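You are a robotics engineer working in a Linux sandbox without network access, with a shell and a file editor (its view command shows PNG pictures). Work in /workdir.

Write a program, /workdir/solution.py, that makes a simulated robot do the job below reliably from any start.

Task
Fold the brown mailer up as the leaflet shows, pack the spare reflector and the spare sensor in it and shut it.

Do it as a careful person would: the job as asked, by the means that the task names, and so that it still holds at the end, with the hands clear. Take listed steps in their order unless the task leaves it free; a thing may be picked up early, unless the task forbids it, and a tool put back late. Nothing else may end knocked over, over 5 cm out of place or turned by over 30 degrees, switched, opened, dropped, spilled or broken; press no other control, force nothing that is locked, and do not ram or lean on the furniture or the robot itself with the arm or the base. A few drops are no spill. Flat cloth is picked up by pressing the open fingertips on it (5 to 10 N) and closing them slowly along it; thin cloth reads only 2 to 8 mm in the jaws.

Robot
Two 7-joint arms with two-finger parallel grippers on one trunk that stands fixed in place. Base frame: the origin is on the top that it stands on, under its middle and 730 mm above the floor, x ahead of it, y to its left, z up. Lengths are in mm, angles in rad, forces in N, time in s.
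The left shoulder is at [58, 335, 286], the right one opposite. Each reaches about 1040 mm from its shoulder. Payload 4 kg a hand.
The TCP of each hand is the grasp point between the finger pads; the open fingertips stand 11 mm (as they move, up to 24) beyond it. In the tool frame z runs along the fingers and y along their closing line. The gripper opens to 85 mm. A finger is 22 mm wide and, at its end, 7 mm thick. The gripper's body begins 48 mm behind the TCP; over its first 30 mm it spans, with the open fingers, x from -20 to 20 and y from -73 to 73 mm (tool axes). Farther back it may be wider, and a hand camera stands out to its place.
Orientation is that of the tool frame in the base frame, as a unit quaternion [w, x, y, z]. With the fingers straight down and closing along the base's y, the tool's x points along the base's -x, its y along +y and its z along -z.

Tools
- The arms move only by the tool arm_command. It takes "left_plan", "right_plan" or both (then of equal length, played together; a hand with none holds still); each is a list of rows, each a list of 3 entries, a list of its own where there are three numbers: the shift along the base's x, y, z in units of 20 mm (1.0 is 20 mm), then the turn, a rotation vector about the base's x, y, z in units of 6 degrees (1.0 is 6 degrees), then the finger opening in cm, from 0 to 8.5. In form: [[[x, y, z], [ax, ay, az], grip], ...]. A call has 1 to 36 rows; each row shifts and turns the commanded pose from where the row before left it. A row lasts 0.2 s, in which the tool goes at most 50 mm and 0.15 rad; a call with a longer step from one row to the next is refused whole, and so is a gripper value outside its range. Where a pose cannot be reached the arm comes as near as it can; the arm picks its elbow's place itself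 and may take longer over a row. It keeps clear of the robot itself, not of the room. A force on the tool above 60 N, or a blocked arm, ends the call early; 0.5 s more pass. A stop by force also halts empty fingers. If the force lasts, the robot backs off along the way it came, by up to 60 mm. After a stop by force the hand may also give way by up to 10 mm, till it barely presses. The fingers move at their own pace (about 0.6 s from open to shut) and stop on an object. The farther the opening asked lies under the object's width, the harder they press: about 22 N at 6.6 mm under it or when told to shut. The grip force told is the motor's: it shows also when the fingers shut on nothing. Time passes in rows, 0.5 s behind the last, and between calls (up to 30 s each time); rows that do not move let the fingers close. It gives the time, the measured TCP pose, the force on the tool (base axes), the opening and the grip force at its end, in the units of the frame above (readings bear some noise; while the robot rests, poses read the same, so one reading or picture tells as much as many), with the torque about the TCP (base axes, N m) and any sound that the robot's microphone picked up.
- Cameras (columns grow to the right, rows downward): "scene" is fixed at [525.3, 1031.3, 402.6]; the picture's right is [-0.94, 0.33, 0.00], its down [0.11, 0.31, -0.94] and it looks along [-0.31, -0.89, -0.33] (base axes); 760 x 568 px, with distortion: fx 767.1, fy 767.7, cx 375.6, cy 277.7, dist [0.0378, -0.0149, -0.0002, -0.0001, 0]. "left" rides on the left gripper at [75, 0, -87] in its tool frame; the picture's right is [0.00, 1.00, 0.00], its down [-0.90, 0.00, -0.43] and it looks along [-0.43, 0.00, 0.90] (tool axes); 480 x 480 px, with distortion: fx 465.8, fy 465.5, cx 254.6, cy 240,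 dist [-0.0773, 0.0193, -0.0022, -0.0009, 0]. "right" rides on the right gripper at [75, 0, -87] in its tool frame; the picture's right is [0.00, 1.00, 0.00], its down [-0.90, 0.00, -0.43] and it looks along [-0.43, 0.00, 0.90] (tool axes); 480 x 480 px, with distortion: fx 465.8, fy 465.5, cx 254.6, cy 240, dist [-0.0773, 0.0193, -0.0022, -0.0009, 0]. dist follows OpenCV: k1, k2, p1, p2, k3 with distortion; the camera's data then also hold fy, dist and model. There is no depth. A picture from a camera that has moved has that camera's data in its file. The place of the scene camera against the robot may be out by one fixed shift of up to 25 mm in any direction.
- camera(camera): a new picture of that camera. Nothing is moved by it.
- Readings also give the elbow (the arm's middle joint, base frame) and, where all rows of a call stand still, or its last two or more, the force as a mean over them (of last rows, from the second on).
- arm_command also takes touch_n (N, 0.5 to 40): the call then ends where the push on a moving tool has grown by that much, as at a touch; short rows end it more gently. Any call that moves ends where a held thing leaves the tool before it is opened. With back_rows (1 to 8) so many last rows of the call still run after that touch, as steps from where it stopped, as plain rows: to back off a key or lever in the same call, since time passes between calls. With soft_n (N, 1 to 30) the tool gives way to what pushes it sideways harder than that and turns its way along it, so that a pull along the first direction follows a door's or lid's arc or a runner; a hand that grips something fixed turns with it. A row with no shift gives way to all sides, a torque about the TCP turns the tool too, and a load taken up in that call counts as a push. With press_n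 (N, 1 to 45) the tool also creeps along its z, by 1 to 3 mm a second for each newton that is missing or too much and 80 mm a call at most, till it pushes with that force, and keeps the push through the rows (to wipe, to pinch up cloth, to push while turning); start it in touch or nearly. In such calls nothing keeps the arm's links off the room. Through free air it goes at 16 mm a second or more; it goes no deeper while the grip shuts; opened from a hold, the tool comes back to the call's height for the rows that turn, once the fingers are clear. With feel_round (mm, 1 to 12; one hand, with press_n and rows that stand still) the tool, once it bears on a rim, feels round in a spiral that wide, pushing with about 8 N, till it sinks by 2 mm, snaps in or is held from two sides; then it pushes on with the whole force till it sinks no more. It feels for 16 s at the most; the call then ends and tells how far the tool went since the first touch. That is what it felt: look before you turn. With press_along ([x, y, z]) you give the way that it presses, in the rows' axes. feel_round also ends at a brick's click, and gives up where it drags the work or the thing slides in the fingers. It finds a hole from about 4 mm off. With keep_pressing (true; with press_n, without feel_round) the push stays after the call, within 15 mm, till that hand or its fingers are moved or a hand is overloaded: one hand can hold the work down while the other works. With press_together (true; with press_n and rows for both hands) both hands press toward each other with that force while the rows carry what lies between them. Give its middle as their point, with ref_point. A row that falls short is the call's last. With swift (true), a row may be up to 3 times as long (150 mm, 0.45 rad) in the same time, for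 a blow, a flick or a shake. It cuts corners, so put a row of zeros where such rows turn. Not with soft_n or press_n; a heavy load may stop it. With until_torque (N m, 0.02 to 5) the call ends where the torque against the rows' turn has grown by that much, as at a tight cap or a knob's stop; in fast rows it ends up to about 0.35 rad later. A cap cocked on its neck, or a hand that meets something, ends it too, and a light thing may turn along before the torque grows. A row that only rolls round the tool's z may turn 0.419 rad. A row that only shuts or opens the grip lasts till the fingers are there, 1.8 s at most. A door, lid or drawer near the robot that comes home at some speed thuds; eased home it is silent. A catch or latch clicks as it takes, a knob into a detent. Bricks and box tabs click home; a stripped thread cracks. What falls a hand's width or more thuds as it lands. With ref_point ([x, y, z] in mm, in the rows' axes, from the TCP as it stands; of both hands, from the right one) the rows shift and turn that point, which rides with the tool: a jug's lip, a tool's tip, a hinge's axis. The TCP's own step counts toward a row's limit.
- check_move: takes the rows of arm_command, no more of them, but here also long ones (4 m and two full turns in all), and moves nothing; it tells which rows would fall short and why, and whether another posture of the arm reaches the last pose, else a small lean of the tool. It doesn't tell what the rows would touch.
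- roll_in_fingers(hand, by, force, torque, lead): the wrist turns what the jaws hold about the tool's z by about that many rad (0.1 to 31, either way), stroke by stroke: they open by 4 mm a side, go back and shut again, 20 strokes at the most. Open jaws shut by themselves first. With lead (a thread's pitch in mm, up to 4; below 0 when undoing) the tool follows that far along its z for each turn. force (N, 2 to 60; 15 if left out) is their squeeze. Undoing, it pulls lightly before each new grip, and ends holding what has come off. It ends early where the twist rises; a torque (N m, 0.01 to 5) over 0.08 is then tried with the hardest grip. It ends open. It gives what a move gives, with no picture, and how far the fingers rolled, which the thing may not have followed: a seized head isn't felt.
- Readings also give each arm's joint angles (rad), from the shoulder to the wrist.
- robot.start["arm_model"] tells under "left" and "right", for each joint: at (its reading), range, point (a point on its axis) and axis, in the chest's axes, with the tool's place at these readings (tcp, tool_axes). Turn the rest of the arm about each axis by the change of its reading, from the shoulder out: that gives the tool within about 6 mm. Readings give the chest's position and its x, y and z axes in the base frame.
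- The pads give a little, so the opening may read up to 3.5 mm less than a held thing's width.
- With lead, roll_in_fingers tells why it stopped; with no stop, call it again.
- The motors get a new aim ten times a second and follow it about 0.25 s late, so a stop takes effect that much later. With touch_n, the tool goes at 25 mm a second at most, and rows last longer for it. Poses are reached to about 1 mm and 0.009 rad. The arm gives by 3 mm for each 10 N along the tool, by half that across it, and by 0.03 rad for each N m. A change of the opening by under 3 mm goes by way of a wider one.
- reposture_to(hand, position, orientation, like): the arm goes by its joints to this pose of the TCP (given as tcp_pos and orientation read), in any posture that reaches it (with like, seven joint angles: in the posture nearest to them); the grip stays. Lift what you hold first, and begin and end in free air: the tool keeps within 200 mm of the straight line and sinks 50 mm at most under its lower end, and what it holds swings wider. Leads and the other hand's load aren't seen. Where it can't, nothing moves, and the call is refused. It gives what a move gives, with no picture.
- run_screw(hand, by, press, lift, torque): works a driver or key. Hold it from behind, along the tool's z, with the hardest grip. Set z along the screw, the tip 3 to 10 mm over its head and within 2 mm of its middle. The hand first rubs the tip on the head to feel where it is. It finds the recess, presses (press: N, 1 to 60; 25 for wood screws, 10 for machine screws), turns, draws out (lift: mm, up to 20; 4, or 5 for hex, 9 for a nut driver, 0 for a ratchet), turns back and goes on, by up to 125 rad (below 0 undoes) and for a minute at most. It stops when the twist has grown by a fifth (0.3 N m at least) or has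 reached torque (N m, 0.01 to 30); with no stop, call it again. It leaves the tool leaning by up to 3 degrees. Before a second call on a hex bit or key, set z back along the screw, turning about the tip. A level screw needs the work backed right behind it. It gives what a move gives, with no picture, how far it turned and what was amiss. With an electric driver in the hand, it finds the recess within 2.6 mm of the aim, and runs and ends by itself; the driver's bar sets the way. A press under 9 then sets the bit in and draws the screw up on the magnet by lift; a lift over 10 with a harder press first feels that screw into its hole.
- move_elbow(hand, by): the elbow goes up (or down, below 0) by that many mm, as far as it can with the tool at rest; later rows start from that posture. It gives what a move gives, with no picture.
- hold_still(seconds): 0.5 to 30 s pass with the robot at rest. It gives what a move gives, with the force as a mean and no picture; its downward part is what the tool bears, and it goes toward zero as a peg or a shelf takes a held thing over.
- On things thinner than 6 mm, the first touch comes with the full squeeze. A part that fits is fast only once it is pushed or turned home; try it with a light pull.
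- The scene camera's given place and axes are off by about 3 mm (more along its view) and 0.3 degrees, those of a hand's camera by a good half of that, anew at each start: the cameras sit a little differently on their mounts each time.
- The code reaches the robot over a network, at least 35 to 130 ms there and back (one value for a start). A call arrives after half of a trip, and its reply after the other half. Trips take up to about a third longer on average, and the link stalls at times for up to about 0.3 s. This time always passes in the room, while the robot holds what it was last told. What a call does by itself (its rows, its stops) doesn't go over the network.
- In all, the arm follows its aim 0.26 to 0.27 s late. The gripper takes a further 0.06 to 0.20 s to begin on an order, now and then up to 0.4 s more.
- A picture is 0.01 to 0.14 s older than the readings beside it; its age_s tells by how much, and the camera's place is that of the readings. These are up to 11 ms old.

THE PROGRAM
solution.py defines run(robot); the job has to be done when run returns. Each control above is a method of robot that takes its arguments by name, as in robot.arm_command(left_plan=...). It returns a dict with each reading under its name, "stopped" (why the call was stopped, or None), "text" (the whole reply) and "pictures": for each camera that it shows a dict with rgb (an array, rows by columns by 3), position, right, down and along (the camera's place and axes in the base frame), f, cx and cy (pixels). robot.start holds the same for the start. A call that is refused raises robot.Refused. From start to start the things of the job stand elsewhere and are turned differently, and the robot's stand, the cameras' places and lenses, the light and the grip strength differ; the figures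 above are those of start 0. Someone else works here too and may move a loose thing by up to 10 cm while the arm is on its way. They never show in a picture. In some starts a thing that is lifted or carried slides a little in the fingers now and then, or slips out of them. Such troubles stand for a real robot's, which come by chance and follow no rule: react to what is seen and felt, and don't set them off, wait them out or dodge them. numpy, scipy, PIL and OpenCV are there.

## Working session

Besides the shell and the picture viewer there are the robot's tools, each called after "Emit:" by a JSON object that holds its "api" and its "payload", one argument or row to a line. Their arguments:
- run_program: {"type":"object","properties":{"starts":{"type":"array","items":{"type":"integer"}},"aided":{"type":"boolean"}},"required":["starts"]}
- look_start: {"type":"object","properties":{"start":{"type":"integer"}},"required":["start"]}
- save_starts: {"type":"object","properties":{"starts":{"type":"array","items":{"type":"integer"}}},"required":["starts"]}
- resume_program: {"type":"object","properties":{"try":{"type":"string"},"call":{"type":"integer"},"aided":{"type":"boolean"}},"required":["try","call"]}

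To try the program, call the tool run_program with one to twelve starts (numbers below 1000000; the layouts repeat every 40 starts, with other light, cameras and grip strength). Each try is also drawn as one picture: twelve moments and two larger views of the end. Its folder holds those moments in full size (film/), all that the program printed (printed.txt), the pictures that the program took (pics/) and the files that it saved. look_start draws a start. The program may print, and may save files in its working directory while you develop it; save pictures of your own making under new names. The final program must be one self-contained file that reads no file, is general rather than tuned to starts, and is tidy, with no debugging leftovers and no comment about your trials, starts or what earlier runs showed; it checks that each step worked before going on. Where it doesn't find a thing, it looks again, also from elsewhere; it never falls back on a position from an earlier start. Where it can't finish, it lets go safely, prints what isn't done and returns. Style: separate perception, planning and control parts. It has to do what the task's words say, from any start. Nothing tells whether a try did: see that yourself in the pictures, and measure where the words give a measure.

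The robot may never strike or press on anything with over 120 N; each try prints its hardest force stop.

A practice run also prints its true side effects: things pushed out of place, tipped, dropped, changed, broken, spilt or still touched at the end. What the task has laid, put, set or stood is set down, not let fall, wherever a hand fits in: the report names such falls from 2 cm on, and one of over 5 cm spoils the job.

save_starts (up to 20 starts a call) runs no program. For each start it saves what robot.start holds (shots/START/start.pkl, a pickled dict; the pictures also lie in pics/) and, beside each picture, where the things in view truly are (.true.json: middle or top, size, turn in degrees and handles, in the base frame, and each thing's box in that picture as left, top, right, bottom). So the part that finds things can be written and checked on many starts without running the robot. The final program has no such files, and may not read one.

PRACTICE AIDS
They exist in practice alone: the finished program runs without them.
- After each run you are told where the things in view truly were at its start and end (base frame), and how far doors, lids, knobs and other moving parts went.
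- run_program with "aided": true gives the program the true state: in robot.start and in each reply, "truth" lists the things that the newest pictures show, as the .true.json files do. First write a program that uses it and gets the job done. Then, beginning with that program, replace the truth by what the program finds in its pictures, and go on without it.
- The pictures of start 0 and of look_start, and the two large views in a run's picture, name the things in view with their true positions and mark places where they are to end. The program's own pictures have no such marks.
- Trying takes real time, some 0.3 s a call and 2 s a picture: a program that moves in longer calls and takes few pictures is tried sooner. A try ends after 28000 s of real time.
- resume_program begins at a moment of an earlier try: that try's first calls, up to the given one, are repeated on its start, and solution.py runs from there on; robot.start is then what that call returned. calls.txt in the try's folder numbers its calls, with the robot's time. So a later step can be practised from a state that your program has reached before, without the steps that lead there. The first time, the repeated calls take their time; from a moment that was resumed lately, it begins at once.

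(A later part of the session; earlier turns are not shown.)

```bash
cd /workdir && sed -n 330,620p src/e_job.py
```

```text
    def fold_front_wall(self):
        """Brings the blank to the work place and creases the front wall so far that it stays upright."""
        side = 1 if self.at_work_place() and self.mailer["front"] > 28 else self.fetch_blank()
        hand = HAND[side]
        self.pin(HAND[-side], (-side * 15, 50, CARD), (side * 180, -10))
        pose = with_grip(self.arms.here(hand), 60)
        self.follow(hand, [pose] * 3 + [shifted(drawn_back(pose, 35), -15 * self.mailer.v)])
        upright, leaning = self.mailer.tool(-side * 90), self.mailer.tool(-side * 90, 20, side * 5)
        self.look([side], {"front": 36}, 15)
        require(self.at_work_place() and self.mailer["front"] > 25, "the blank has not come to the work place")
        crease = front_crease(self.mailer, side * 35)
        self.arms.travel({hand: crease.prop(upright, 25, 72)})
        self.follow(hand, [crease.prop(upright, angle, 63) for angle in (40, 55, 68, 80)]
                    + crease.sweep(upright, (95, 110), 48) + crease.sweep(leaning, (125, 140), 52), 8)
        flat = crease.push(leaning, 175, 52)
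        self.arms.follow(hand, [crease.push(leaning, 160, 52), flat, shifted(flat, -5.4 * UP)] + still(1), 3)
        self.follow(hand, crease.sweep(leaning, (165, 150, 135, 120, 100, 85), 52)
                    + [tips_on(self.mailer.point(side * 35, -100, 52), leaning)], 8)
        self.look(SIDES, {"front": 86, **{("front ear", side): -39 for side in SIDES}})
        require(self.mailer["front"] > 72, "the front wall does not stay up")

    def crease_side(self, side):
        """Turns both ears of a side in, and starts the crease of its inner wall."""
        hand, outward = HAND[side], side * self.mailer.u
        front_ear, back_ear, inner = ("front ear", side), ("back ear", side), ("inner", side)
        self.pin(HAND[-side], (-side * 68, 56, CARD), (-side * 80,))
        self.look([side])
        mailer = self.mailer
        if mailer[front_ear] < 70:
            crease, rotation = Crease(mailer.point(side * 104.5, -66.5, 32), outward, mailer.v), mailer.tool(0, 10)
            self.arms.travel({hand: crease.push(rotation, -65, 45)})
            self.follow(hand, crease.sweep(rotation, [*range(-40, 161, 20), 175], 45), 10)
            self.follow(hand, crease.sweep(rotation, (160, 140, 120, 100, 80, 65), 45), 10)
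        if mailer[back_ear] < 70:
            crease, rotation = Crease(mailer.point(side * 104.5, 98, CARD / 2), outward), mailer.tool(0, 25)
            self.raise_edge(hand, rotation, crease, 62.5, bite=10)
            self.follow(hand, crease.sweep(rotation, (95, 110, 125, 140, 155, 166, 175), 46), 8)
            self.follow(hand, crease.sweep(rotation, (160, 140, 120, 100, 85), 46) + [crease.beside(rotation, 36, 46)], 10)
        if mailer[inner] < 22:
            crease, rotation = Crease(mailer.point(side * 176, 15, CARD / 2), outward), mailer.tool(0, 12)
            self.raise_edge(hand, rotation, crease, 63)
            self.ease_back(hand, rotation, crease, 63)
        self.look(SIDES, {"front": 80, front_ear: 87, back_ear: 89, inner: 31})
        require(min(self.mailer[front_ear], self.mailer[back_ear]) > 70, "an ear does not stay turned in")
        require(self.mailer[inner] > 22, "the inner wall did not rise")

    @staticmethod
    def ear_pose(mailer, side, angle, hold, lean, sink=0.0, opening=0):
        """The fingers on a back ear, hold = (along the back wall, along the ear), with the wall at angle."""
        crease = Crease(mailer.point(side * 104.5, 66.5, CARD / 2), mailer.v)
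        point = crease.at(angle, hold[0]) + hold[1] * crease.along(angle + 90) - sink * UP
        return point, mailer.tool(0, lean), opening

    def pinch_ears(self, sides, angle, hold, lean):
        poses = {HAND[side]: self.ear_pose(self.mailer, side, angle, hold, lean, opening=45) for side in sides}
        self.arms.travel({hand: drawn_back(pose, 45) for hand, pose in poses.items()}, 120)
        require(self.arms.move({hand: [pose] + still(4, 0) for hand, pose in poses.items()}, 15), "an ear is in the way")
        for hand in poses:
            self.require_pinch(hand, "back ear")

    def raise_back_wall(self, side):
        """Raises the back wall by its ears, in strokes between which the hands take a new grip in turn. The blank
        slides forward meanwhile so that the lid clears the mast. The hand of the other side goes on holding."""
        def slid(angle):
            ahead = SLIDE * np.interp(angle, (16, 24, 32, 40, 48), (1, 0.95, 0.65, 0.3, 0))
            return self.mailer.changed({**WORK_PLACE, "x": self.work["x"] + ahead, "back": angle})

        start = first = min(self.mailer["back"], 80)
        for end in (angle for angle in (30, 60, 89) if angle > first + 5):
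            hold, lean = ((25, 54), start) if start < 25 else ((50, 45), -3)
            for sides in [SIDES] if start == first else [[-side], [side]]:
                if start != first:
                    self.let_go(HAND[sides[0]])
                self.pinch_ears(sides, self.mailer["back"], hold, lean)
            self.both(lambda k: [self.ear_pose(slid(angle), k, angle, hold, lean + angle - start, (angle - start) / 15)
                                 for angle in np.linspace(start, end, 7)], 10)
            self.mailer, start = slid(end).changed({"back": end - 1}), end
        self.let_go(HAND[side])
        self.look([side], {"back": 89}, 10)
        require(self.mailer["back"] > 83, "the back wall is not upright")

    def right_front_wall(self, side):
        """Pushes the front wall just past upright, so that its ears lie below the wall tops."""
        crease, rotation = front_crease(self.mailer, side * 55), self.mailer.tool(0, 17)
        self.arms.travel({HAND[side]: crease.push(rotation, 62, 50)})
        self.follow(HAND[side], crease.sweep(rotation, (80, 90, 95, 95, 95, 85, 70, 60), 50), 6)

    def roll_wall(self, side):
        """Raises the outer wall, rolls the inner wall over the ears and presses its tabs into their slots."""
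        mailer, hand, v = self.mailer, HAND[side], 30
        rotation, chain = mailer.tool(0, 17), Crease(mailer.point(side * 108, v, CARD / 2), side * mailer.u)

        def at(u, z, opening=0, tilt=0, width=0):
            return with_grip(tips_on(mailer.point(side * u, v, z), mailer.tool(0, 17, -side * tilt), width), opening)

        def under_edge(outer, inner, clear=0):
            point = chain.at(outer, 70) + 62 * chain.along(outer + inner) + (13 + clear) * chain.flat
            return tips_on(vec(*point[:2], max(4, point[2] - 25)), rotation)

        def on_inner_wall(outer, top, inner, radius, opening=0):
            """The finger that is nearer the mailer's middle on the inner wall, at these three folds."""
            point = chain.at(outer, 63) + 7 * chain.along(outer + top) + radius * chain.along(outer + top + inner)
            inward = chain.along(outer + top + inner + 90)
            finger = -np.sign(rotation[:, 1] @ chain.flat)
            middle = rotation @ vec(0, finger * (opening / 2 + 3.5), 0)
            lead = ((tip_corners(opening, (finger,)) @ rotation.T - middle) @ inward).max()
            return tips_at(point - (lead + CARD / 2) * inward - middle, rotation, opening)

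        clicks = self.arms.clicks
        self.arms.travel({hand: under_edge(0, 25, 8)})
        self.follow(hand, [under_edge(*folds) for folds in ((0, 35), (2, 50), (10, 60), (18, 68))]
                    + [on_inner_wall(outer, 10, 62, 36) for outer in (30, 45, 60, 75, 90)], 8)
        self.follow(hand, [on_inner_wall(*state) for state in ((75, 7, 52, 36), (60, 4, 40, 36), (52, 2, 36, 34))], 8)
        self.follow(hand, [on_inner_wall(*state) for state in ((58, 3, 40, 20), (66, 4, 44, 8), (80, 4, 44, 7))], 6)
        self.follow(hand, [at(*place) for place in ((108, 80), (104, 77), (101, 74), (99, 70), (99, 66), (100, 63),
                                                   (102, 60), (103, 58), (103, 58))] + still(2), 2)
        self.follow(hand, [at(103, 70), at(125, 80), at(160, 80)] + still(2, 50), 8)
        self.follow(hand, [on_inner_wall(*folds, 35, 50) for folds in ((42, 42, 30), (60, 50, 40), (75, 58, 46), (90, 66, 52))], 8)
        for width, z in ((44, 28), (40, 16), (40, 6), (30, 6), (22, 7), (15, 8)):
            self.follow(hand, [at(110 - width / 2, z, width, width=width)], 4)
        self.follow(hand, [at(104.5, 8, width=9)] * 3, 3)
        self.follow(hand, [at(105, 7, tilt=3, width=9), at(105.5, 7, tilt=6, width=9)] + still(2), 3)
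        self.follow(hand, [at(104.5, 7, width=9)] + still(3, 24), 3)

        def top(v, z, opening=0):
            return with_grip(tips_on(mailer.point(side * 104, v, z), mailer.tool(0, 12)), opening)

        self.follow(hand, [top(10, 78, 24)] + still(3, 0), 20)
        for v in (10, -30, 35):
            self.follow(hand, [top(v, 78), top(v, 68)], 20)
            self.follow(hand, [top(v, 58)] * 3, 2)
            self.follow(hand, [top(v, 78)])
            if self.arms.clicks >= clicks + 2:
                break
        self.mailer = mailer.changed({("outer", side): 90, ("top", side): 84, ("inner", side): 96})
        return self.arms.clicks > clicks

    def hold_wall(self, side, v):
        """Holds the box by a finished side wall."""
        pose = with_grip(tips_on(self.mailer.point(side * 104.5, v, 20), self.mailer.tool(0, 15), 9), 40)
        self.arms.travel({HAND[side]: shifted(pose, 60 * UP)})
        self.follow(HAND[side], [pose] + still(4, 0) + [with_grip(shifted(pose, -2.5 * UP), 0)], 20)
        self.require_pinch(HAND[side], "side wall", 9.5)

    def release_wall(self, side):
        pose = with_grip(self.arms.here(HAND[side]), 35)
        self.follow(HAND[side], [pose] * 3 + [shifted(pose, 100 * UP)])

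    def close_first_side(self):
        self.raise_back_wall(1)
        self.right_front_wall(1)
        require(self.roll_wall(1), "the first side wall did not click home")

    def close_second_side(self):
        self.hold_wall(1, 25)
        if self.arms.opening("right") < 14:
            self.let_go("right")
        self.mailer = self.mailer.changed({"back": 85, "front": 87})
        self.look([-1], shift=10)
        require(self.roll_wall(-1), "the second side wall did not click home")
        self.release_wall(1)
        self.look(SIDES, {("outer", side): 90 for side in SIDES})
        require(min(self.mailer["outer", side] for side in SIDES) > 82, "a side wall has sprung open")


class Closer(Folder):
    """Shuts the lid. Its angles count from upright toward the front."""

    def lid_crease(self, u=0.0, v=66.5):
        return Crease(self.mailer.point(u, v, 64.5), UP, -self.mailer.v)

    def crease_tuck(self, side):
        """Bends the tuck flap over while the other hand holds the box."""
        self.hold_wall(-side, -20)
        hand, lid = HAND[side], self.lid_crease(side * 20)
        root = self.mailer.outlines()["lid"][1:3].mean(0) - lid.point
        rest = np.degrees(np.arctan2(-root @ self.mailer.v, root[2]))

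        def on_flap(angle, flap, radius, opening=0):
            return tips_at(lid.at(angle, 130) + radius * lid.along(flap), self.mailer.tool(side * 90, flap), opening)

        grip = on_flap(rest, rest + 4, 28, 60)
        self.arms.travel({hand: shifted(grip, 55 * UP)}, 330)
        self.follow(hand, [grip] + [on_flap(rest, rest + 4, 28)] * 4, 20)
        self.require_pinch(hand, "tuck flap")
        bend = ((-8, 15), (-14, 35), (-22, 55), (-28, 70), (-32, 80), (-32, 80))
        self.follow(hand, [on_flap(*angles, 28) for angles in bend], 10, spin=5.7)
        self.follow(hand, [on_flap(*angles, 28) for angles in ((-10, 68), (14, 68), (6, 60))]
                    + [on_flap(6, 60, 28, 40)] * 3 + [on_flap(6, 60, 85, 40)], 15, spin=5.7)
        self.arms.travel({hand: (self.mailer.point(side * 230, -80, 300), self.mailer.tool(side * 60), None)})
        self.release_wall(-side)
        self.look(SIDES, {"lid": 2, "tuck": 53}, where="above")
        require(self.mailer["tuck"] > 40, "the tuck flap does not stay bent")

    def wing_pose(self, side, angle, fold, opening=0):
        """The fingers on a wing that is folded in by fold, with the lid at angle."""
        lid = self.lid_crease(side * 96.5)
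        wing = side * self.mailer.u * cos(fold) + lid.along(angle + 90) * sin(fold)
        rotation = tool_frame(-lid.along(angle) * cos(20) - wing * sin(20), wing)
        return tips_at(lid.at(angle, 80) + 42 * wing, rotation, opening)

    def enter_wings(self):
        """Turns both wings in and lowers the lid till they stand between the side walls."""
        self.arms.travel({HAND[side]: drawn_back(self.wing_pose(side, 5, 0, 70), 45) for side in SIDES})
        self.both(lambda side: [self.wing_pose(side, 5, 0, 70)] + [self.wing_pose(side, 5, 0)] * 4, 20)
        for hand in HANDS:
            self.require_pinch(hand, "wing")
        self.both(lambda side: [self.wing_pose(side, 4, fold) for fold in (20, 40, 60, 80, 95, 95)], 12, spin=6.9)
        self.both(lambda side: [self.wing_pose(side, *angles) for angles in ((12, 95), (22, 95), (32, 95))], 8)
        self.both(lambda side: [self.wing_pose(side, angle, 93) for angle in (42, 50, 50)], 8)

    def leave_wing(self, side):
        pose = self.wing_pose(side, 50, 90, 22)
        self.follow(HAND[side], [pose] * 4 + [drawn_back(pose, 42)], 25)
        self.follow(HAND[side], [(self.mailer.point(side * 130, -120, 135), self.mailer.tool(0, 55), 22),
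                                 (self.mailer.point(side * 190, -125, 165), self.mailer.tool(0, 45), 0)])

    def shut_lid(self, side=1):
        """One finger takes the lid over and brings it down while the other steers the tuck flap in."""
        self.enter_wings()
        mailer, steering, pressing = self.mailer, HAND[side], HAND[-side]
        lid, behind, ahead = self.lid_crease(v=69), mailer.tool(180, -10), mailer.tool(0, 22)

        def on_lid(angle, depth=1.5):
            return shifted(lid.push(behind, angle, 24), depth * lid.along(angle + 90))

        def on_flap(angle, fold, radius):
            return Crease(lid.at(angle, 130), UP, -mailer.v).push(ahead, angle + fold, radius)

        self.leave_wing(-side)
        self.follow(pressing, [(mailer.point(-side * 190, -60, 230), mailer.tool(0), 0)])
        self.arms.travel({pressing: on_lid(50, -12)}, 230)
        self.follow(pressing, [on_lid(50, -3), on_lid(52), on_lid(52)], 5)
        self.leave_wing(side)
        self.follow(steering, [(mailer.point(side * 120, -110, 220), ahead, 0), on_flap(52, 30, 45)])
        for state in ((53, 60, 44), (53, 80, 40), (53, 100, 36), (54, 112, 34)):
            self.follow(steering, [on_flap(*state)] * 2, 6)
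        for angle, fold, radius in ((60, 111, 32), (65, 109, 32), (70, 107, 30), (75, 105, 24), (79, 102, 17)):
            self.both(lambda k: [on_flap(angle, fold, radius) if k == side else on_lid(angle + 1)] * 2, 5)
        self.follow(steering, [shifted(self.arms.here(steering), 10 * UP - 25 * mailer.v), (mailer.point(0, -90, 150), ahead, 0)])
        self.follow(pressing, [on_lid(angle) for angle in (84, 88, 92, 92)], 3)
        self.follow(steering, [tips_on(mailer.point(0, -45, z), mailer.tool(0, 10)) for z in (100, 75)])
        self.follow(steering, [tips_on(mailer.point(0, -45, 58), mailer.tool(0, 10))] * 3, 3)
        self.both(lambda k: [shifted(self.arms.here(HAND[k]), 100 * UP + k * aside * mailer.u) for aside in (0, 130)])
        self.mailer = mailer.changed({"back": 88})
        self.look(SIDES, {"lid": 93, "tuck": 88, **{("wing", k): 89 for k in SIDES}}, 10, "side")
        require(self.mailer["back"] + self.mailer["lid"] > 173, "the lid does not stay shut")
        require(min(self.mailer["wing", k] for k in SIDES) > 75 and self.mailer["tuck"] > 75, "a flap stands outside")


class Job(Packer, Closer):
    """All the steps in their order."""

    def steps(self):
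        """What each step is called, the step, its arguments, and the folds that a failed attempt leaves in doubt."""
        def sided(side, *panels):
            return [(panel, side) for panel in panels]

        yield "finding the mailer and the spare parts", self.survey, (), []
        for name in self.items:
            yield "making room", self.clear_away, (name,), ["front"]
        yield "the front wall", self.fold_front_wall, (), ["front", *sided(1, "front ear"), *sided(-1, "front ear")]
        for side in SIDES:
            yield "the ears", self.crease_side, (side,), sided(side, "front ear", "back ear", "inner")
        yield "the back wall and the first side wall", self.close_first_side, (), ["back", *sided(1, "outer", "top", "inner")]
        yield "the second side wall", self.close_second_side, (), sided(-1, "outer", "top", "inner")
        for name in self.items:
            yield f"packing the {name}", self.pack, (name,), ["lid"]
        yield "the tuck flap", self.prepare_lid, (), ["lid", "tuck"]
        yield "shutting the lid", self.shut_lid, (), ["lid", "tuck", *sided(1, "wing"), *sided(-1, "wing")]

    def prepare_lid(self):
        self.look(SIDES, {"lid": 0}, where="above")
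        self.crease_tuck(1)


def run(robot):
    job = Job(robot)
    dbg_count = -1  #DBG
    for what, *step in job.steps():
        dbg_count += 1  #DBG
        if dbg_step(job, dbg_count, what): continue  #DBG
        try:
            job.attempt(*step)
        except StepFailed:
            print(f"Not done: {what}, and all that comes after it.")
            break
    else:
        print("Done: the mailer is folded, packed and shut.")
    if STOP: return  #DBG
    job.hands_off()
```

```bash
cd /workdir && cat src/b_see.py src/b_items.py
```

```text
# ------------------------------------------------------------------------------------------
# Perception
# ------------------------------------------------------------------------------------------

CARD_TINT = vec(1.0, 0.82, 0.595)
CAMERA_PLACE = vec(75, 0, -87)
CAMERA_AXES = tool_frame(vec(-0.43, 0, 0.9), Y)
MOUNT_ERROR = vec(1.7, 1.7, 2.5, 0.18, 0.18, 0.18)
COARSE = 2
LOWEST_FOLD = {"front ear": -60, "lid": -21, "tuck": -15}


class View:
    """A hand camera's picture. mount corrects the camera's place and axes, gain its colour cast."""

    def __init__(self, camera, picture, opening, mount=np.zeros(6), gain=np.ones(3)):
        self.camera, self.picture = camera, picture
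        self.given = vec(*picture["position"]), np.column_stack([picture[k] for k in ("right", "down", "along")])
        self.set_mount(mount)
        fingers = [(part - CAMERA_PLACE) @ CAMERA_AXES @ self.axes.T + self.position for part in finger_parts(opening)]
        self.clear = cv2.dilate(self.fill(fingers), np.ones((9, 9))) == 0
        self.set_gain(gain)

    def set_mount(self, mount):
        position, axes = self.given
        self.position, self.axes = position + axes @ mount[:3], axes @ turn(mount[3:])

    def set_gain(self, gain):
        self.rgb = (np.asarray(self.picture["rgb"]) * gain).astype(np.float32)
        red, green, blue = np.moveaxis(np.log(cv2.GaussianBlur(self.rgb, (0, 0), 0.8) + 4), 2, 0)
        self.warmth, self.greenness = red - blue, green - (red + blue) / 2
        lit = self.clear & (self.rgb.max(2) > 30)
        self.card = lit & (self.warmth > 0.3) & (self.warmth < 0.85) & (abs(self.greenness - 0.07) < 0.13)
        self.blue = lit & (self.warmth < -0.03) & (abs(self.greenness) < 0.1)
        self.tan = np.where(self.clear, self.rgb[..., 0] - self.rgb[..., 2], np.nan)
        known = cv2.morphologyEx((self.card | self.blue).astype(np.uint8), cv2.MORPH_CLOSE, np.ones((7, 7)))
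        contrast = np.tanh(cv2.morphologyEx(red, cv2.MORPH_GRADIENT, np.ones((3, 3))) / 0.2) - 0.45
        self.area_evidence, self.line_evidence = (
            cv2.resize(image, None, fx=1 / COARSE, fy=1 / COARSE, interpolation=cv2.INTER_AREA)
            for image in (1.1 * self.card - 0.9 * self.blue - 0.1 * self.clear, contrast * known))

    def project(self, points):
        """Pixels of points; far outside the picture for those that the camera does not face."""
        local = (points - self.position) @ self.axes
        depth = np.maximum(local[..., 2], 1)
        x, y = local[..., 0] / depth, local[..., 1] / depth
        k1, k2, p1, p2, k3 = self.picture.get("dist", np.zeros(5))
        r2 = np.minimum(x * x + y * y, 1)
        radial = 1 + r2 * (k1 + r2 * (k2 + r2 * k3))
        near = r2 < 1
        column = x * radial + near * (2 * p1 * x * y + p2 * (r2 + 2 * x * x))
        row = y * radial + near * (2 * p2 * x * y + p1 * (r2 + 2 * y * y))
        focus = self.picture["f"], self.picture.get("fy", self.picture["f"])
        return np.stack([column, row], -1) * focus + (self.picture["cx"], self.picture["cy"])

    def sample(self, image, pixels, outside=0.0):
        pixels = np.clip(pixels, -1e4, 1e4).astype(np.float32)
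        return cv2.remap(image.astype(np.float32), pixels[..., 0], pixels[..., 1], cv2.INTER_LINEAR,
                         borderValue=(outside,) * 4)

    def on_plane(self, image, grid, height, outside=0.0):
        """The image as it lies on the level plane at that height."""
        return self.sample(image, self.project(grid.points + height * UP), outside)

    def fill(self, bodies, shrink=1):
        """The mask of these convex bodies, each given by its corners."""
        mask = np.zeros(np.array(np.shape(self.picture["rgb"])[:2]) // shrink, np.uint8)
        for corners in bodies:
            pixels = (np.clip(self.project(corners), -2e4, 2e4) + 0.5) / shrink - 0.5
            cv2.fillPoly(mask, [cv2.convexHull(np.round(pixels * 8).astype(np.int32))], 1, shift=3)
        return mask

    def rays(self, rows, columns):
        x, y = (columns - self.picture["cx"]) / self.picture["f"], (rows - self.picture["cy"]) / self.picture["f"]
        return np.column_stack([x, y, np.ones(len(x))]) @ self.axes.T


class Grid:
    """Square cells on the bench's plane; rows go along y and columns along x."""

    def __init__(self, centre, half, cell):
        self.cell = cell
        self.corner = vec(*centre[:2]) - half
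        xs, ys = (self.corner[k] + cell * np.arange(int(2 * half[k] / cell) + 1) for k in (0, 1))
        self.points = np.stack([*np.meshgrid(xs, ys), np.zeros((len(ys), len(xs)))], -1)

    def cells(self, points):
        return (np.asarray(points)[..., :2] - self.corner) / self.cell

    def fill(self, polygons):
        mask = np.zeros(self.points.shape[:2], np.uint8)
        for polygon in polygons:
            cv2.fillPoly(mask, [np.round(self.cells(polygon) * 8).astype(np.int32)], 1, shift=3)
        return mask


BENCH = Grid((250, 0), vec(500, 900), 5)


def search_blank(views):
    """The flat blank's rough place from anywhere on the bench, and the share of it that shows as card."""
    card = sum(view.on_plane(view.card, BENCH, CARD) for view in views)
    blue = sum(view.on_plane(view.blue, BENCH, CARD) for view in views)
    evidence = ((card - blue) / np.maximum(card + blue, 1) - 0.2 * (card + blue < 0.5)).astype(np.float32)
    window, best = Grid((0, 0), vec(350, 350), BENCH.cell), (-1, None)
    for yaw in range(-180, 180, 3):
        shape = window.fill(Mailer({"x": 0, "y": 0, "yaw": yaw}).outlines().values()).astype(np.float32)
        score = cv2.filter2D(evidence, -1, shape / shape.sum(), borderType=cv2.BORDER_CONSTANT)
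        row, column = np.unravel_index(score.argmax(), score.shape)
        if score[row, column] > best[0]:
            x, y, _ = BENCH.points[row, column]
            best = score[row, column], Mailer({"x": x, "y": y, "yaw": yaw})
    return best[1], best[0]


def blank_edges():
    """Points along the panels' edges: the panel's number, the point and the outward direction."""
    edges = []
    for number, (*_, outline) in enumerate(PANELS.values()):
        for a, b in zip(outline, np.roll(outline, -1, 0)):
            for point in np.linspace(a, b, int(np.linalg.norm(b - a) // 7) + 2)[1:-1]:
                u, v, _ = abs(point)
                tab_or_notch = (u > 238 and 20 < v < 50) or (u < 14 and v > 120)
                if number and not tab_or_notch:
                    outward = np.cross(unit(b - a), UP)
                    edges.append((number, point + 0.3 * outward, outward))
    return tuple(map(np.array, zip(*edges)))


EDGE_PANEL, EDGE_POINT, EDGE_OUTWARD = blank_edges()


def place_points(mailer, panels, points):
    rotations, shifts = map(np.array, zip(*mailer.placements().values()))
    return np.einsum("nij,nj->ni", rotations[panels], points) + shifts[panels]


def render(view, mailer):
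    """A coarse picture of the mailer, in which each flat stretch of card has its own number."""
    labels, nearest = np.zeros(view.area_evidence.shape, np.uint8), np.full(view.area_evidence.shape, np.inf)
    numbers = {}
    for name, corners in mailer.slabs().items():
        parent = PANELS[name][0]
        numbers[name] = numbers[parent] if parent and abs(mailer[name]) < 50 else len(numbers) + 1
        rows, columns = np.nonzero(view.fill([corners], COARSE))
        normal, depths = corners[len(corners) // 2] - corners[0], (corners - view.position) @ view.axes[:, 2]
        slant = view.rays(COARSE * (rows + 0.5), COARSE * (columns + 0.5)) @ normal
        depth = (corners.mean(0) - view.position) @ normal / np.where(slant == 0, 1e-9, slant)
        depth = np.clip(depth, depths.min(), depths.max())
        ahead = depth < nearest[rows, columns]
        labels[rows[ahead], columns[ahead]], nearest[rows[ahead], columns[ahead]] = numbers[name], depth[ahead]
    return labels


def match_edges(view, mailer, reach):
    """Where the picture shows the mailer's silhouette, within reach mm of where it is expected."""
    middle = place_points(mailer, EDGE_PANEL, EDGE_POINT)
    normal = place_points(mailer, EDGE_PANEL, EDGE_POINT + UP) - middle
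    sight = view.position - middle
    distance = np.linalg.norm(sight, axis=1)
    facing = (sight * normal).sum(1) / distance
    local = EDGE_POINT + np.sign(facing)[:, None] * UP * CARD / 2
    pixels = view.project(place_points(mailer, EDGE_PANEL, local))
    along = view.project(place_points(mailer, EDGE_PANEL, local + np.cross(UP, EDGE_OUTWARD))) - pixels
    outward = view.project(place_points(mailer, EDGE_PANEL, local + EDGE_OUTWARD)) - pixels
    across = along[:, ::-1] * (1, -1) / (np.linalg.norm(along, axis=1, keepdims=True) + 1e-9)
    across *= np.sign((across * outward).sum(1, keepdims=True))
    scale = view.picture["f"] / distance
    longest = np.ceil(min(2 * reach, 18)) + 5
    steps = np.arange(-longest, longest + 0.1, 0.5)
    lines = pixels[:, None] + steps[:, None] * across[:, None]
    tan = view.sample(view.tan, lines, np.nan)
    card = view.sample(view.card, lines)
    drop = np.zeros_like(tan)
    drop[:, 6:-2] = (tan[:, 4:-4] - tan[:, 8:]) / np.maximum(tan[:, :-8], 15) * (card[:, :-8] > 0.9)
    drop = np.nan_to_num(drop)
    offset = abs(steps) / np.maximum(reach * scale, 2.5)[:, None]
    peak = np.clip((drop * (offset < 1) * (1 - 0.4 * offset ** 2)).argmax(1), 1, len(steps) - 2)
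    before, top, after = (drop[np.arange(len(peak)), peak + k] for k in (-1, 0, 1))
    found = steps[peak] + 0.25 * (before - after) / np.minimum(before - 2 * top + after, -1e-6)
    beyond = pixels[:, None] + (scale[:, None] * (3, 6))[..., None] * across[:, None]
    good = (top > 0.25) & (top >= before) & (top >= after) & (abs(facing) > 0.1)
    good &= view.sample(view.fill(mailer.slabs().values()), beyond).max(1) < 0.5
    return EDGE_PANEL[good], local[good], (pixels + found[:, None] * across)[good], across[good] / scale[good, None]


def refine_mailer(views, mailer, spread, reaches=(8, 5, 3, 2), mounts=None):
    """Fits the values named in spread to the edges seen; with mounts, also the cameras' mounts."""
    names, cameras = list(spread), list(mounts or ())
    prior = np.concatenate([[mailer[name] for name in names]] + [np.zeros(6) for _ in cameras])
    sigma = np.concatenate([list(spread.values())] + [MOUNT_ERROR for _ in cameras])
    values = np.concatenate([prior[:len(names)]] + [mounts[camera] for camera in cameras])

    def apply(values):
        for camera, mount in zip(cameras, values[len(names):].reshape(-1, 6)):
            mounts[camera] = mount
            for view in views:
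                if view.camera == camera:
                    view.set_mount(mount)
        return mailer.changed(dict(zip(names, values)))

    def errors(values, matches):
        fitted = apply(values)
        return np.concatenate([((view.project(place_points(fitted, panels, local)) - target) * across).sum(1)
                               for view, (panels, local, target, across) in zip(views, matches)])

    for reach in reaches:
        matches = [match_edges(view, apply(values), reach) for view in views]
        error = errors(values, matches)
        slopes = np.column_stack([(errors(values + 0.01 * step, matches) - error) / 0.01
                                  for step in np.eye(len(values))])
        change = np.zeros(len(values))
        for width in reach * vec(1, 0.6, 0.4, 0.3, 0.3):
            weight = 0.3 / (1 + ((error + slopes @ change) / width) ** 2) ** 2
            certainty = slopes.T @ (slopes * weight[:, None]) + np.diag(sigma ** -2.0)
            change = np.linalg.solve(certainty, (prior - values) / sigma ** 2 - slopes.T @ (weight * error))
        values = values + change
    return apply(values)


def agreement(views, mailer, lines):
    """How well the mailer's silhouette, and if asked the lines between its panels, fit the views."""
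    score = 0.0
    for view in views:
        pixel = COARSE * np.linalg.norm(view.position - mailer.origin) / view.picture["f"]
        labels = render(view, mailer) if lines else view.fill(mailer.slabs().values(), COARSE)
        score += view.area_evidence[labels > 0].sum() * pixel ** 2 / 60
        if lines:
            score += view.line_evidence[cv2.morphologyEx(labels, cv2.MORPH_GRADIENT, np.ones((3, 3))) > 0].sum() * pixel / 8
    return score


def mismatch(views, mailer):
    """The share of the mailer's silhouette that shows bare bench, or that card beside it would add."""
    wrong = total = 0
    for view in views:
        shape = view.fill(mailer.slabs().values())
        core, rim, near = (cv2.erode(shape, np.ones((5, 5))), cv2.dilate(shape, np.ones((5, 5))),
                           cv2.dilate(shape, np.ones((41, 41))))
        core &= 1 - view.fill([mailer.inside()])
        wrong += view.blue[core > 0].sum() + view.card[near > rim].sum()
        total += view.card[shape > 0].sum()
    return (wrong + 1) / (total + 1)


def track_mailer(views, mailer, doubts=(), shift=0):
    """The mailer as the views show it. The folds named in doubts may be far from what was expected;
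    shift is how far it may have slid beyond a few mm."""
    def scan(name, candidates, lines):
        scores = [agreement(views, mailer.changed({name: value}), lines) - abs(value - expected[name]) / 30
                  for value in candidates]
        return mailer.changed({name: candidates[np.argmax(scores)]})

    expected = mailer
    for reach in (shift, shift / 2, shift / 4, shift / 8) if shift else ():
        for name, size in (("x", 1), ("y", 1), ("yaw", 0.4)):
            mailer = scan(name, mailer[name] + size * np.linspace(-reach, reach, 21), False)
    for lines in (False, True):
        for name in doubts:
            lowest = LOWEST_FOLD.get(name if isinstance(name, str) else name[0], 0)
            mailer = scan(name, np.append(np.arange(lowest, 100, 3), expected[name]), lines)
        spread = {name: 3 for name in list(PANELS)[1:] if mailer[name] > 3 or name in doubts}
        mailer = refine_mailer(views, mailer, {"x": 6, "y": 6, "yaw": 2, **spread}, (4, 3, 2) if lines else (10, 6, 4))
    return mailer


def card_gain(views, mailer):
    """The channel gains that give the card in these views its known tint."""
    pixels = np.concatenate([view.rgb[(view.fill(mailer.outlines().values()) > 0) & view.card] for view in views])
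    pixels = pixels[pixels[:, 0] <= max(245, np.percentile(pixels[:, 0], 10))] if len(pixels) else pixels
    if len(pixels) < 2000:
        return np.ones(3)
    gain = CARD_TINT / np.median(pixels, 0)
    return gain / gain.mean()


def bench_map(views, mailer):
    """The cells that show as the mailer's bench with nothing standing on it."""
    blank = BENCH.fill(mailer.outlines().values())
    seen = (sum(view.on_plane(view.blue, BENCH, 0) for view in views) > 0.5) | (blank > 0)
    seen = cv2.morphologyEx(seen.astype(np.uint8), cv2.MORPH_CLOSE, np.ones((3, 3)))
    _, parts = cv2.connectedComponents(cv2.morphologyEx(seen, cv2.MORPH_OPEN, np.ones((5, 5))))
    return parts == np.bincount(parts[blank > 0]).argmax()


def item_colour(view, name):
    """The pixels that have this item's colour."""
    if name == "reflector":
        return (view.warmth > 0.2) & (view.greenness < -0.12)
    bench = np.median(view.warmth[view.blue]) if view.blue.any() else -0.2
    return (view.warmth < bench - 0.25) & (view.rgb[..., 2] > 30) & (view.greenness < 0.12)


def fit_outline(view, item, reach, yaws):
    """The item's pose, within reach mm and at one of yaws, whose top has the sharpest four edges in the view."""
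    half, best = int(reach + item.length / 2) + 3, (-1, None)
    a, b = np.meshgrid(np.arange(-half, half + 1), np.arange(-half, half + 1))
    span = np.arange(half - reach, half + reach + 1)
    for yaw in yaws:
        along, across = heading(yaw), heading(yaw + 90)
        points = item.centre + item.height * UP + a[..., None] * along + b[..., None] * across
        patch = np.log(view.sample(view.rgb, view.project(points)) + 20)
        ends = cv2.blur(cv2.Sobel(patch, -1, 1, 0, scale=0.25), (1, item.width - 8))
        sides = cv2.blur(cv2.Sobel(patch, -1, 0, 1, scale=0.25), (item.length - 8, 1))
        ends, sides = (np.tanh(np.linalg.norm(edges, axis=2) / 0.5) for edges in (ends, sides))
        score = np.prod([ends[np.ix_(span, span + k * (item.length // 2))]
                         * sides[np.ix_(span + k * (item.width // 2), span)] for k in (1, -1)], 0) ** 0.25
        row, column = np.unravel_index(score.argmax(), score.shape)
        if score[row, column] > best[0]:
            centre = item.centre + (column - reach) * along + (row - reach) * across
            best = score[row, column], Item(item.name, centre, yaw)
    return best


def judge_item(view, item):
    """The share of the item that has its colour, and of the ground round it that is bench or card."""
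    body, inner, outer = (view.fill([np.vstack([item.outline(margin, z) for z in (0, item.height)])]) > 0
                          for margin in (-3, 5, 20))
    colour, ring = item_colour(view, item.name), outer & ~inner
    ground = (view.blue | view.card) & ~colour
    return colour[body].sum() / max(body.sum(), 1), ground[ring].sum() / max(ring.sum(), 1)


def search_item(views, name, bench):
    """The item, if one of the views shows it on the bench or in the mailer, and how surely."""
    near_bench = cv2.dilate(bench.astype(np.uint8), np.ones((17, 17))) > 0
    best = None, 0.27
    for view in views:
        colour = near_bench & (view.on_plane(item_colour(view, name), BENCH, Item.SIZES[name][2]) > 0.3)
        colour = cv2.morphologyEx(colour.astype(np.uint8), cv2.MORPH_CLOSE, np.ones((3, 3)))
        _, _, stats, middles = cv2.connectedComponentsWithStats(colour)
        for area, middle in zip(stats[1:, cv2.CC_STAT_AREA] * BENCH.cell ** 2, middles[1:]):
            guess = Item(name, BENCH.corner + BENCH.cell * middle, 0)
            if not 500 < area < 9000 or judge_item(view, guess)[1] < 0.35:
                continue
            _, item = fit_outline(view, guess, 26, range(0, 180, 5))
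            sharpness, item = fit_outline(view, item, 3, item.yaw + np.arange(-4, 5))
            coloured, clear = judge_item(view, item)
            score = sharpness * min(1, 0.3 + 2 * coloured) * clear * unit(view.position - item.centre)[2] ** 0.5
            DBG_FIT.append((name, views.index(view), item.centre[:2], item.yaw, *np.round([sharpness, coloured, clear, score], 2)))  #DBG
            if score > best[1]:
                best = item, score
    return best


class Eyes:
    """The hand cameras, with what the blank has taught of their mounts and colour casts."""

    def __init__(self, arms):
        self.arms = arms
        self.mounts = {hand: np.zeros(6) for hand in HANDS}
        self.gains = {hand: np.ones(3) for hand in HANDS}

    def view(self, hand):
        return View(hand, self.arms.picture(hand), self.arms.opening(hand), self.mounts[hand], self.gains[hand])

    def calibrate(self, views, mailer):
        """Learns from views of the flat blank from several sides, and returns the blank's exact place."""
        for hand in HANDS:
            own = [view for view in views if view.camera == hand]
            self.gains[hand] = self.gains[hand] * card_gain(own, mailer)
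            for view in own:
                view.set_gain(self.gains[hand])
        spread = {"x": 10, "y": 10, "yaw": 3}
        mailer = refine_mailer(views, mailer, spread, (15, 8, 5))
        return refine_mailer(views, mailer, spread, (6, 4, 3, 2), self.mounts)
```

```bash
cd /workdir && cat src/dbg.py mk.py L.sh; ls dev runs | head -120
```

```text
import sys, pickle, json, time
np.set_printoptions(precision=1, suppress=True, linewidth=200)
LOG=open('log.txt','w'); TRUTH={}; SEEN=[]; DBG_FIT=[]; NCALL=[-1]; NSHOT=[0]; CHEAT=False; RESUME=None; STOP=None
TN={'front':'front wall','back':'back wall','lid':'lid','tuck':'tuck flap'}; SHORT={'front':'F','back':'B','lid':'Lid','tuck':'T'}
for _s,_n in((1,'right'),(-1,'left')):
    for _a,_b,_c in(('front ear','front ear','fe'),('back ear','back ear','be'),('outer','outer wall','O'),('top','wall top','T'),('inner','inner wall','I'),('wing','lid wing','W')): TN[_a,_s]=_n+' '+_b; SHORT[_a,_s]=_n[0]+_c
def dbg(*a): print(*a,file=LOG,flush=True)
def dbg_caller():
    f=sys._getframe(1)
    while f.f_code.co_name in('move','follow','both','travel','go','feel','picture','view','glance','look','dbg_move','dbg_note','dbg_seen','dbg_track','dbg_item','<dictcomp>','<listcomp>','<lambda>'): f=f.f_back
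    return f"{f.f_code.co_name}:{f.f_lineno}"
LASTR={}
def dbg_note(r,camera=None):
    NCALL[0]+=1; LASTR.update({k:v for k,v in r.items() if k.endswith('_opening')})
    SEEN[:]=[t['name'] for t in r.get('truth',[])]
    for t in r.get('truth',[]): TRUTH[t['name']]=t
    if camera:
        NSHOT[0]+=1
        with open('shots.jsonl','a') as f: print(json.dumps(dict(camera=camera,at=dbg_caller(),truth=TRUTH,seen=SEEN,call=NCALL[0],opening=LASTR[camera+'_opening'])),file=f)
def dbg_true():
    t=TRUTH['brown mailer']; v=dict(x=t['centre'][0],y=t['centre'][1],yaw=t['yaw'])
    v.update({k:TRUTH['brown mailer '+n]['now'] for k,n in TN.items() if 'brown mailer '+n in TRUTH}); return v
LAST={}
def dbg_state():
    if 'brown mailer' not in TRUTH: return ''
    t=TRUTH['brown mailer']; v=dbg_true(); o=''
    for k in v:
        if abs(v[k]-LAST.get(k,0))>1.5: o+=f" {SHORT.get(k,k)}={v[k]:.0f}"; LAST[k]=v[k]
    return o+(f" tilt{t['tilt']}" if t['tilt'] else '')
def dbg_move(s,filled):
    f=lambda v:','.join(f'{x:.0f}' for x in v); o=f"#{NCALL[0]} {dbg_caller()}"
    for h in filled:
        p,R=s.pose(h); j=s.reply[h+'_joint angles'][6]; e=p-filled[h][-1][0]; F=s.force(h)
        o+=f" {h[0]} {f(p)}"+(f" e{f(e)}" if abs(e).max()>2.5 else '')+(f" F{f(F)}" if abs(F).max()>2 else '')+f" g{s.opening(h):.0f}"+(f" j7={j}" if abs(j)>2.95 else '')+(f" EL{f(s.reply[h+'_elbow'])}" if abs(s.reply[h+'_elbow'][1])>370 else '')+(f" sw{s.swing(h):.0f}" if abs(s.swing(h))>45 else '')
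    dbg(o.replace('-0,','0,').replace('-0 ','0 '),'|'+dbg_state(),s.reply['stopped'] or '',*[l[:200] for l in s.reply['text'].split('\n') if 'reach' in l or 'heard' in l])
def dbg_track(mailer,doubts,shift,n,eyes):
    with open('tracks.pkl','ab') as f: pickle.dump(dict(values=mailer.values,doubts=doubts,shift=shift,shots=list(range(NSHOT[0]-n,NSHOT[0])),mounts=eyes.mounts,gains=eyes.gains,at=dbg_caller()),f)
def dbg_seen(m,mis,doubts):
    o=f"SEEN#{NCALL[0]} {dbg_caller()} mis={mis:.3f} {m['x']:.1f},{m['y']:.1f},{m['yaw']:.1f} "+' '.join(f"{SHORT[k]}={m[k]:.0f}" for k in doubts or ())
    if 'brown mailer' in TRUTH:
        v=dbg_true(); bad={k:v[k] for k in v if abs(wrap(v[k]-m[k]))>(1.6 if k in WORK_PLACE else 6)}
        if bad: o+=' OFF '+' '.join(f"{SHORT.get(k,k)}:{m[k]:.0f}/{v[k]:.0f}" for k in bad)
        if CHEAT: m=m.changed({k:x for k,x in bad.items() if abs(wrap(x-m[k]))>(2.5 if k in WORK_PLACE else 8)})
    dbg(o); return m
def dbg_item(it,*scores):
    o=f"ITEM#{NCALL[0]} {dbg_caller()} {it.name} {it.centre[:2]} {it.yaw:.0f} {[round(float(x),2) for x in scores]}"
    t=TRUTH.get('spare '+it.name)
    if t: o+=f" err {it.centre[:2]-vec(*t['centre'][:2])+(6.5*heading(t['yaw'])[:2] if it.name=='sensor' else 0)} {wrap(2*(it.yaw-t['yaw']))/2:.0f} z{t['centre'][2]} t{t['tilt']}"
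    dbg(o)
def dbg_step(job,i,what):
    if RESUME:
        S=pickle.loads(RESUME)
        if i==0:
            job.mailer=Mailer(S['mailer']); job.items={n:Item(n,*x) for n,x in S['items'].items()}; job.bench=np.unpackbits(S['bench'],count=BENCH.points[...,0].size).reshape(BENCH.points.shape[:2])>0
            job.eyes.mounts,job.eyes.gains=S['eyes']; job.arms.aim,job.arms.grip=S['arms']; job.work=Mailer(S['work']); NCALL[0]=S['call']
        if i<S['step']: return True
    if STOP and i>=STOP: return True
    dbg(f"STEP {i} {what} call={NCALL[0]} clock={job.arms.reply.get('clock',0):.0f}")
    if job.mailer: pickle.dump(dict(step=i,call=NCALL[0],mailer=job.mailer.values,work=job.work.values,items={n:(t.centre,t.yaw) for n,t in job.items.items()},bench=np.packbits(job.bench),eyes=(job.eyes.mounts,job.eyes.gains),arms=(job.arms.aim,job.arms.grip)),open(f'step{i}.pkl','wb'))
"""mk.py [final] [cheat] [stop=N] [resume=RUN:STEP]"""
import sys,re,pickle
A=sys.argv[1:]; final='final' in A
parts=['a_head','a_model']+([] if final else ['dbg'])+['b_see','b_items','c_plan','c_control','e_job']
s=''.join(open(f'/workdir/src/{p}.py').read() for p in parts)
if final: s=''.join(l for l in s.splitlines(True) if '#DBG' not in l)
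if 'cheat' in A: s=s.replace('CHEAT=False','CHEAT=True')
for a in A:
    if a.startswith('stop='): s=s.replace('STOP=None','STOP='+a[5:])
    if a.startswith('resume='):
        r,i=a[7:].split(':'); b=open(f'/workdir/runs/{r}/step{i}.pkl','rb').read(); print('try',r,'call',pickle.loads(b)['call'])
        s=s.replace('RESUME=None','RESUME='+repr(b))
for a in A:
    if a.startswith('exp='): s+='\n'+open('/workdir/dev/'+a[4:]+'.py').read()
open('/workdir/solution.py','w').write(s)
#!/bin/bash
d=$(ls -d /workdir/runs/* | tail -${2:-1} | head -1); echo $d $(tail -1 $d/calls.txt); cat $d/log.txt | tail -${1:-100} | sed -E 's/[lr][fb]e=[0-9]* //g; s/[lr][OTI]=[0-9]* //g'; date
dev:
base.py
cam.py
data.py
dry.py
ed.py
fake.py
lay.py
lib.py
log.txt
m.py
model.py
p1.py
p2.py
p3.py
p4.py
probe.py
s1.py
s2.py
s3.py
sheet.py
t_col.py
t_flat.py
t_item.py
t_item0.py
t_mos.py
t_plan.py
t_res.py
t_track.py
top.py
x1.py
x_drift.py
x_edge.py
x_el.py

runs:
002_start1
004_start9
005_start15
006_start14
007_start14
008_start14
009_start14
010_start14
011_start14
012_start14
013_start14
014_start14
015_start14
016_start14
017_start14
018_start14
019_start14
020_start14
021_start14
022_start14
023_start14
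024_start14
025_start14
026_start14
027_start14
028_start14
029_start14
030_start14
031_start14
032_start14
033_start14
034_start14
035_start14
036_start14
037_start14
038_start14
039_start14
040_start11
040_start12
040_start22
040_start23
040_start3
040_start9
041_start0
041_start1
041_start14
041_start17
041_start23
041_start38
042_start1
043_start0
043_start1
043_start10
043_start14
043_start17
043_start23
043_start38
043_start4
044_start23
045_start0
045_start1
045_start14
045_start17
045_start23
045_start38
046_start0
047_start14
048_start14
049_start0
049_start1
049_start10
049_start17
049_start23
049_start4
050_start4
051_start17
```

```bash
cd /workdir && python3 mk.py cheat stop=4 && python3 dev/dry.py 0 2>&1 | tail -5; rm -f step*.pkl
```

```text
fold_front_wall 1403 !! 34 {'hh': 33} {'left': array([317.8,  37.1,  61.1])}
fold_front_wall 1406 !! 35 {'hh': 28} {'left': array([303.3,  37.1,  27.4])}
fold_front_wall 1407 !! 36 {'hh': 28} {'left': array([388.3,  37.1,  77.8])}
Done: the mailer is folded, packed and shut.
calls 37 time 128.8
```

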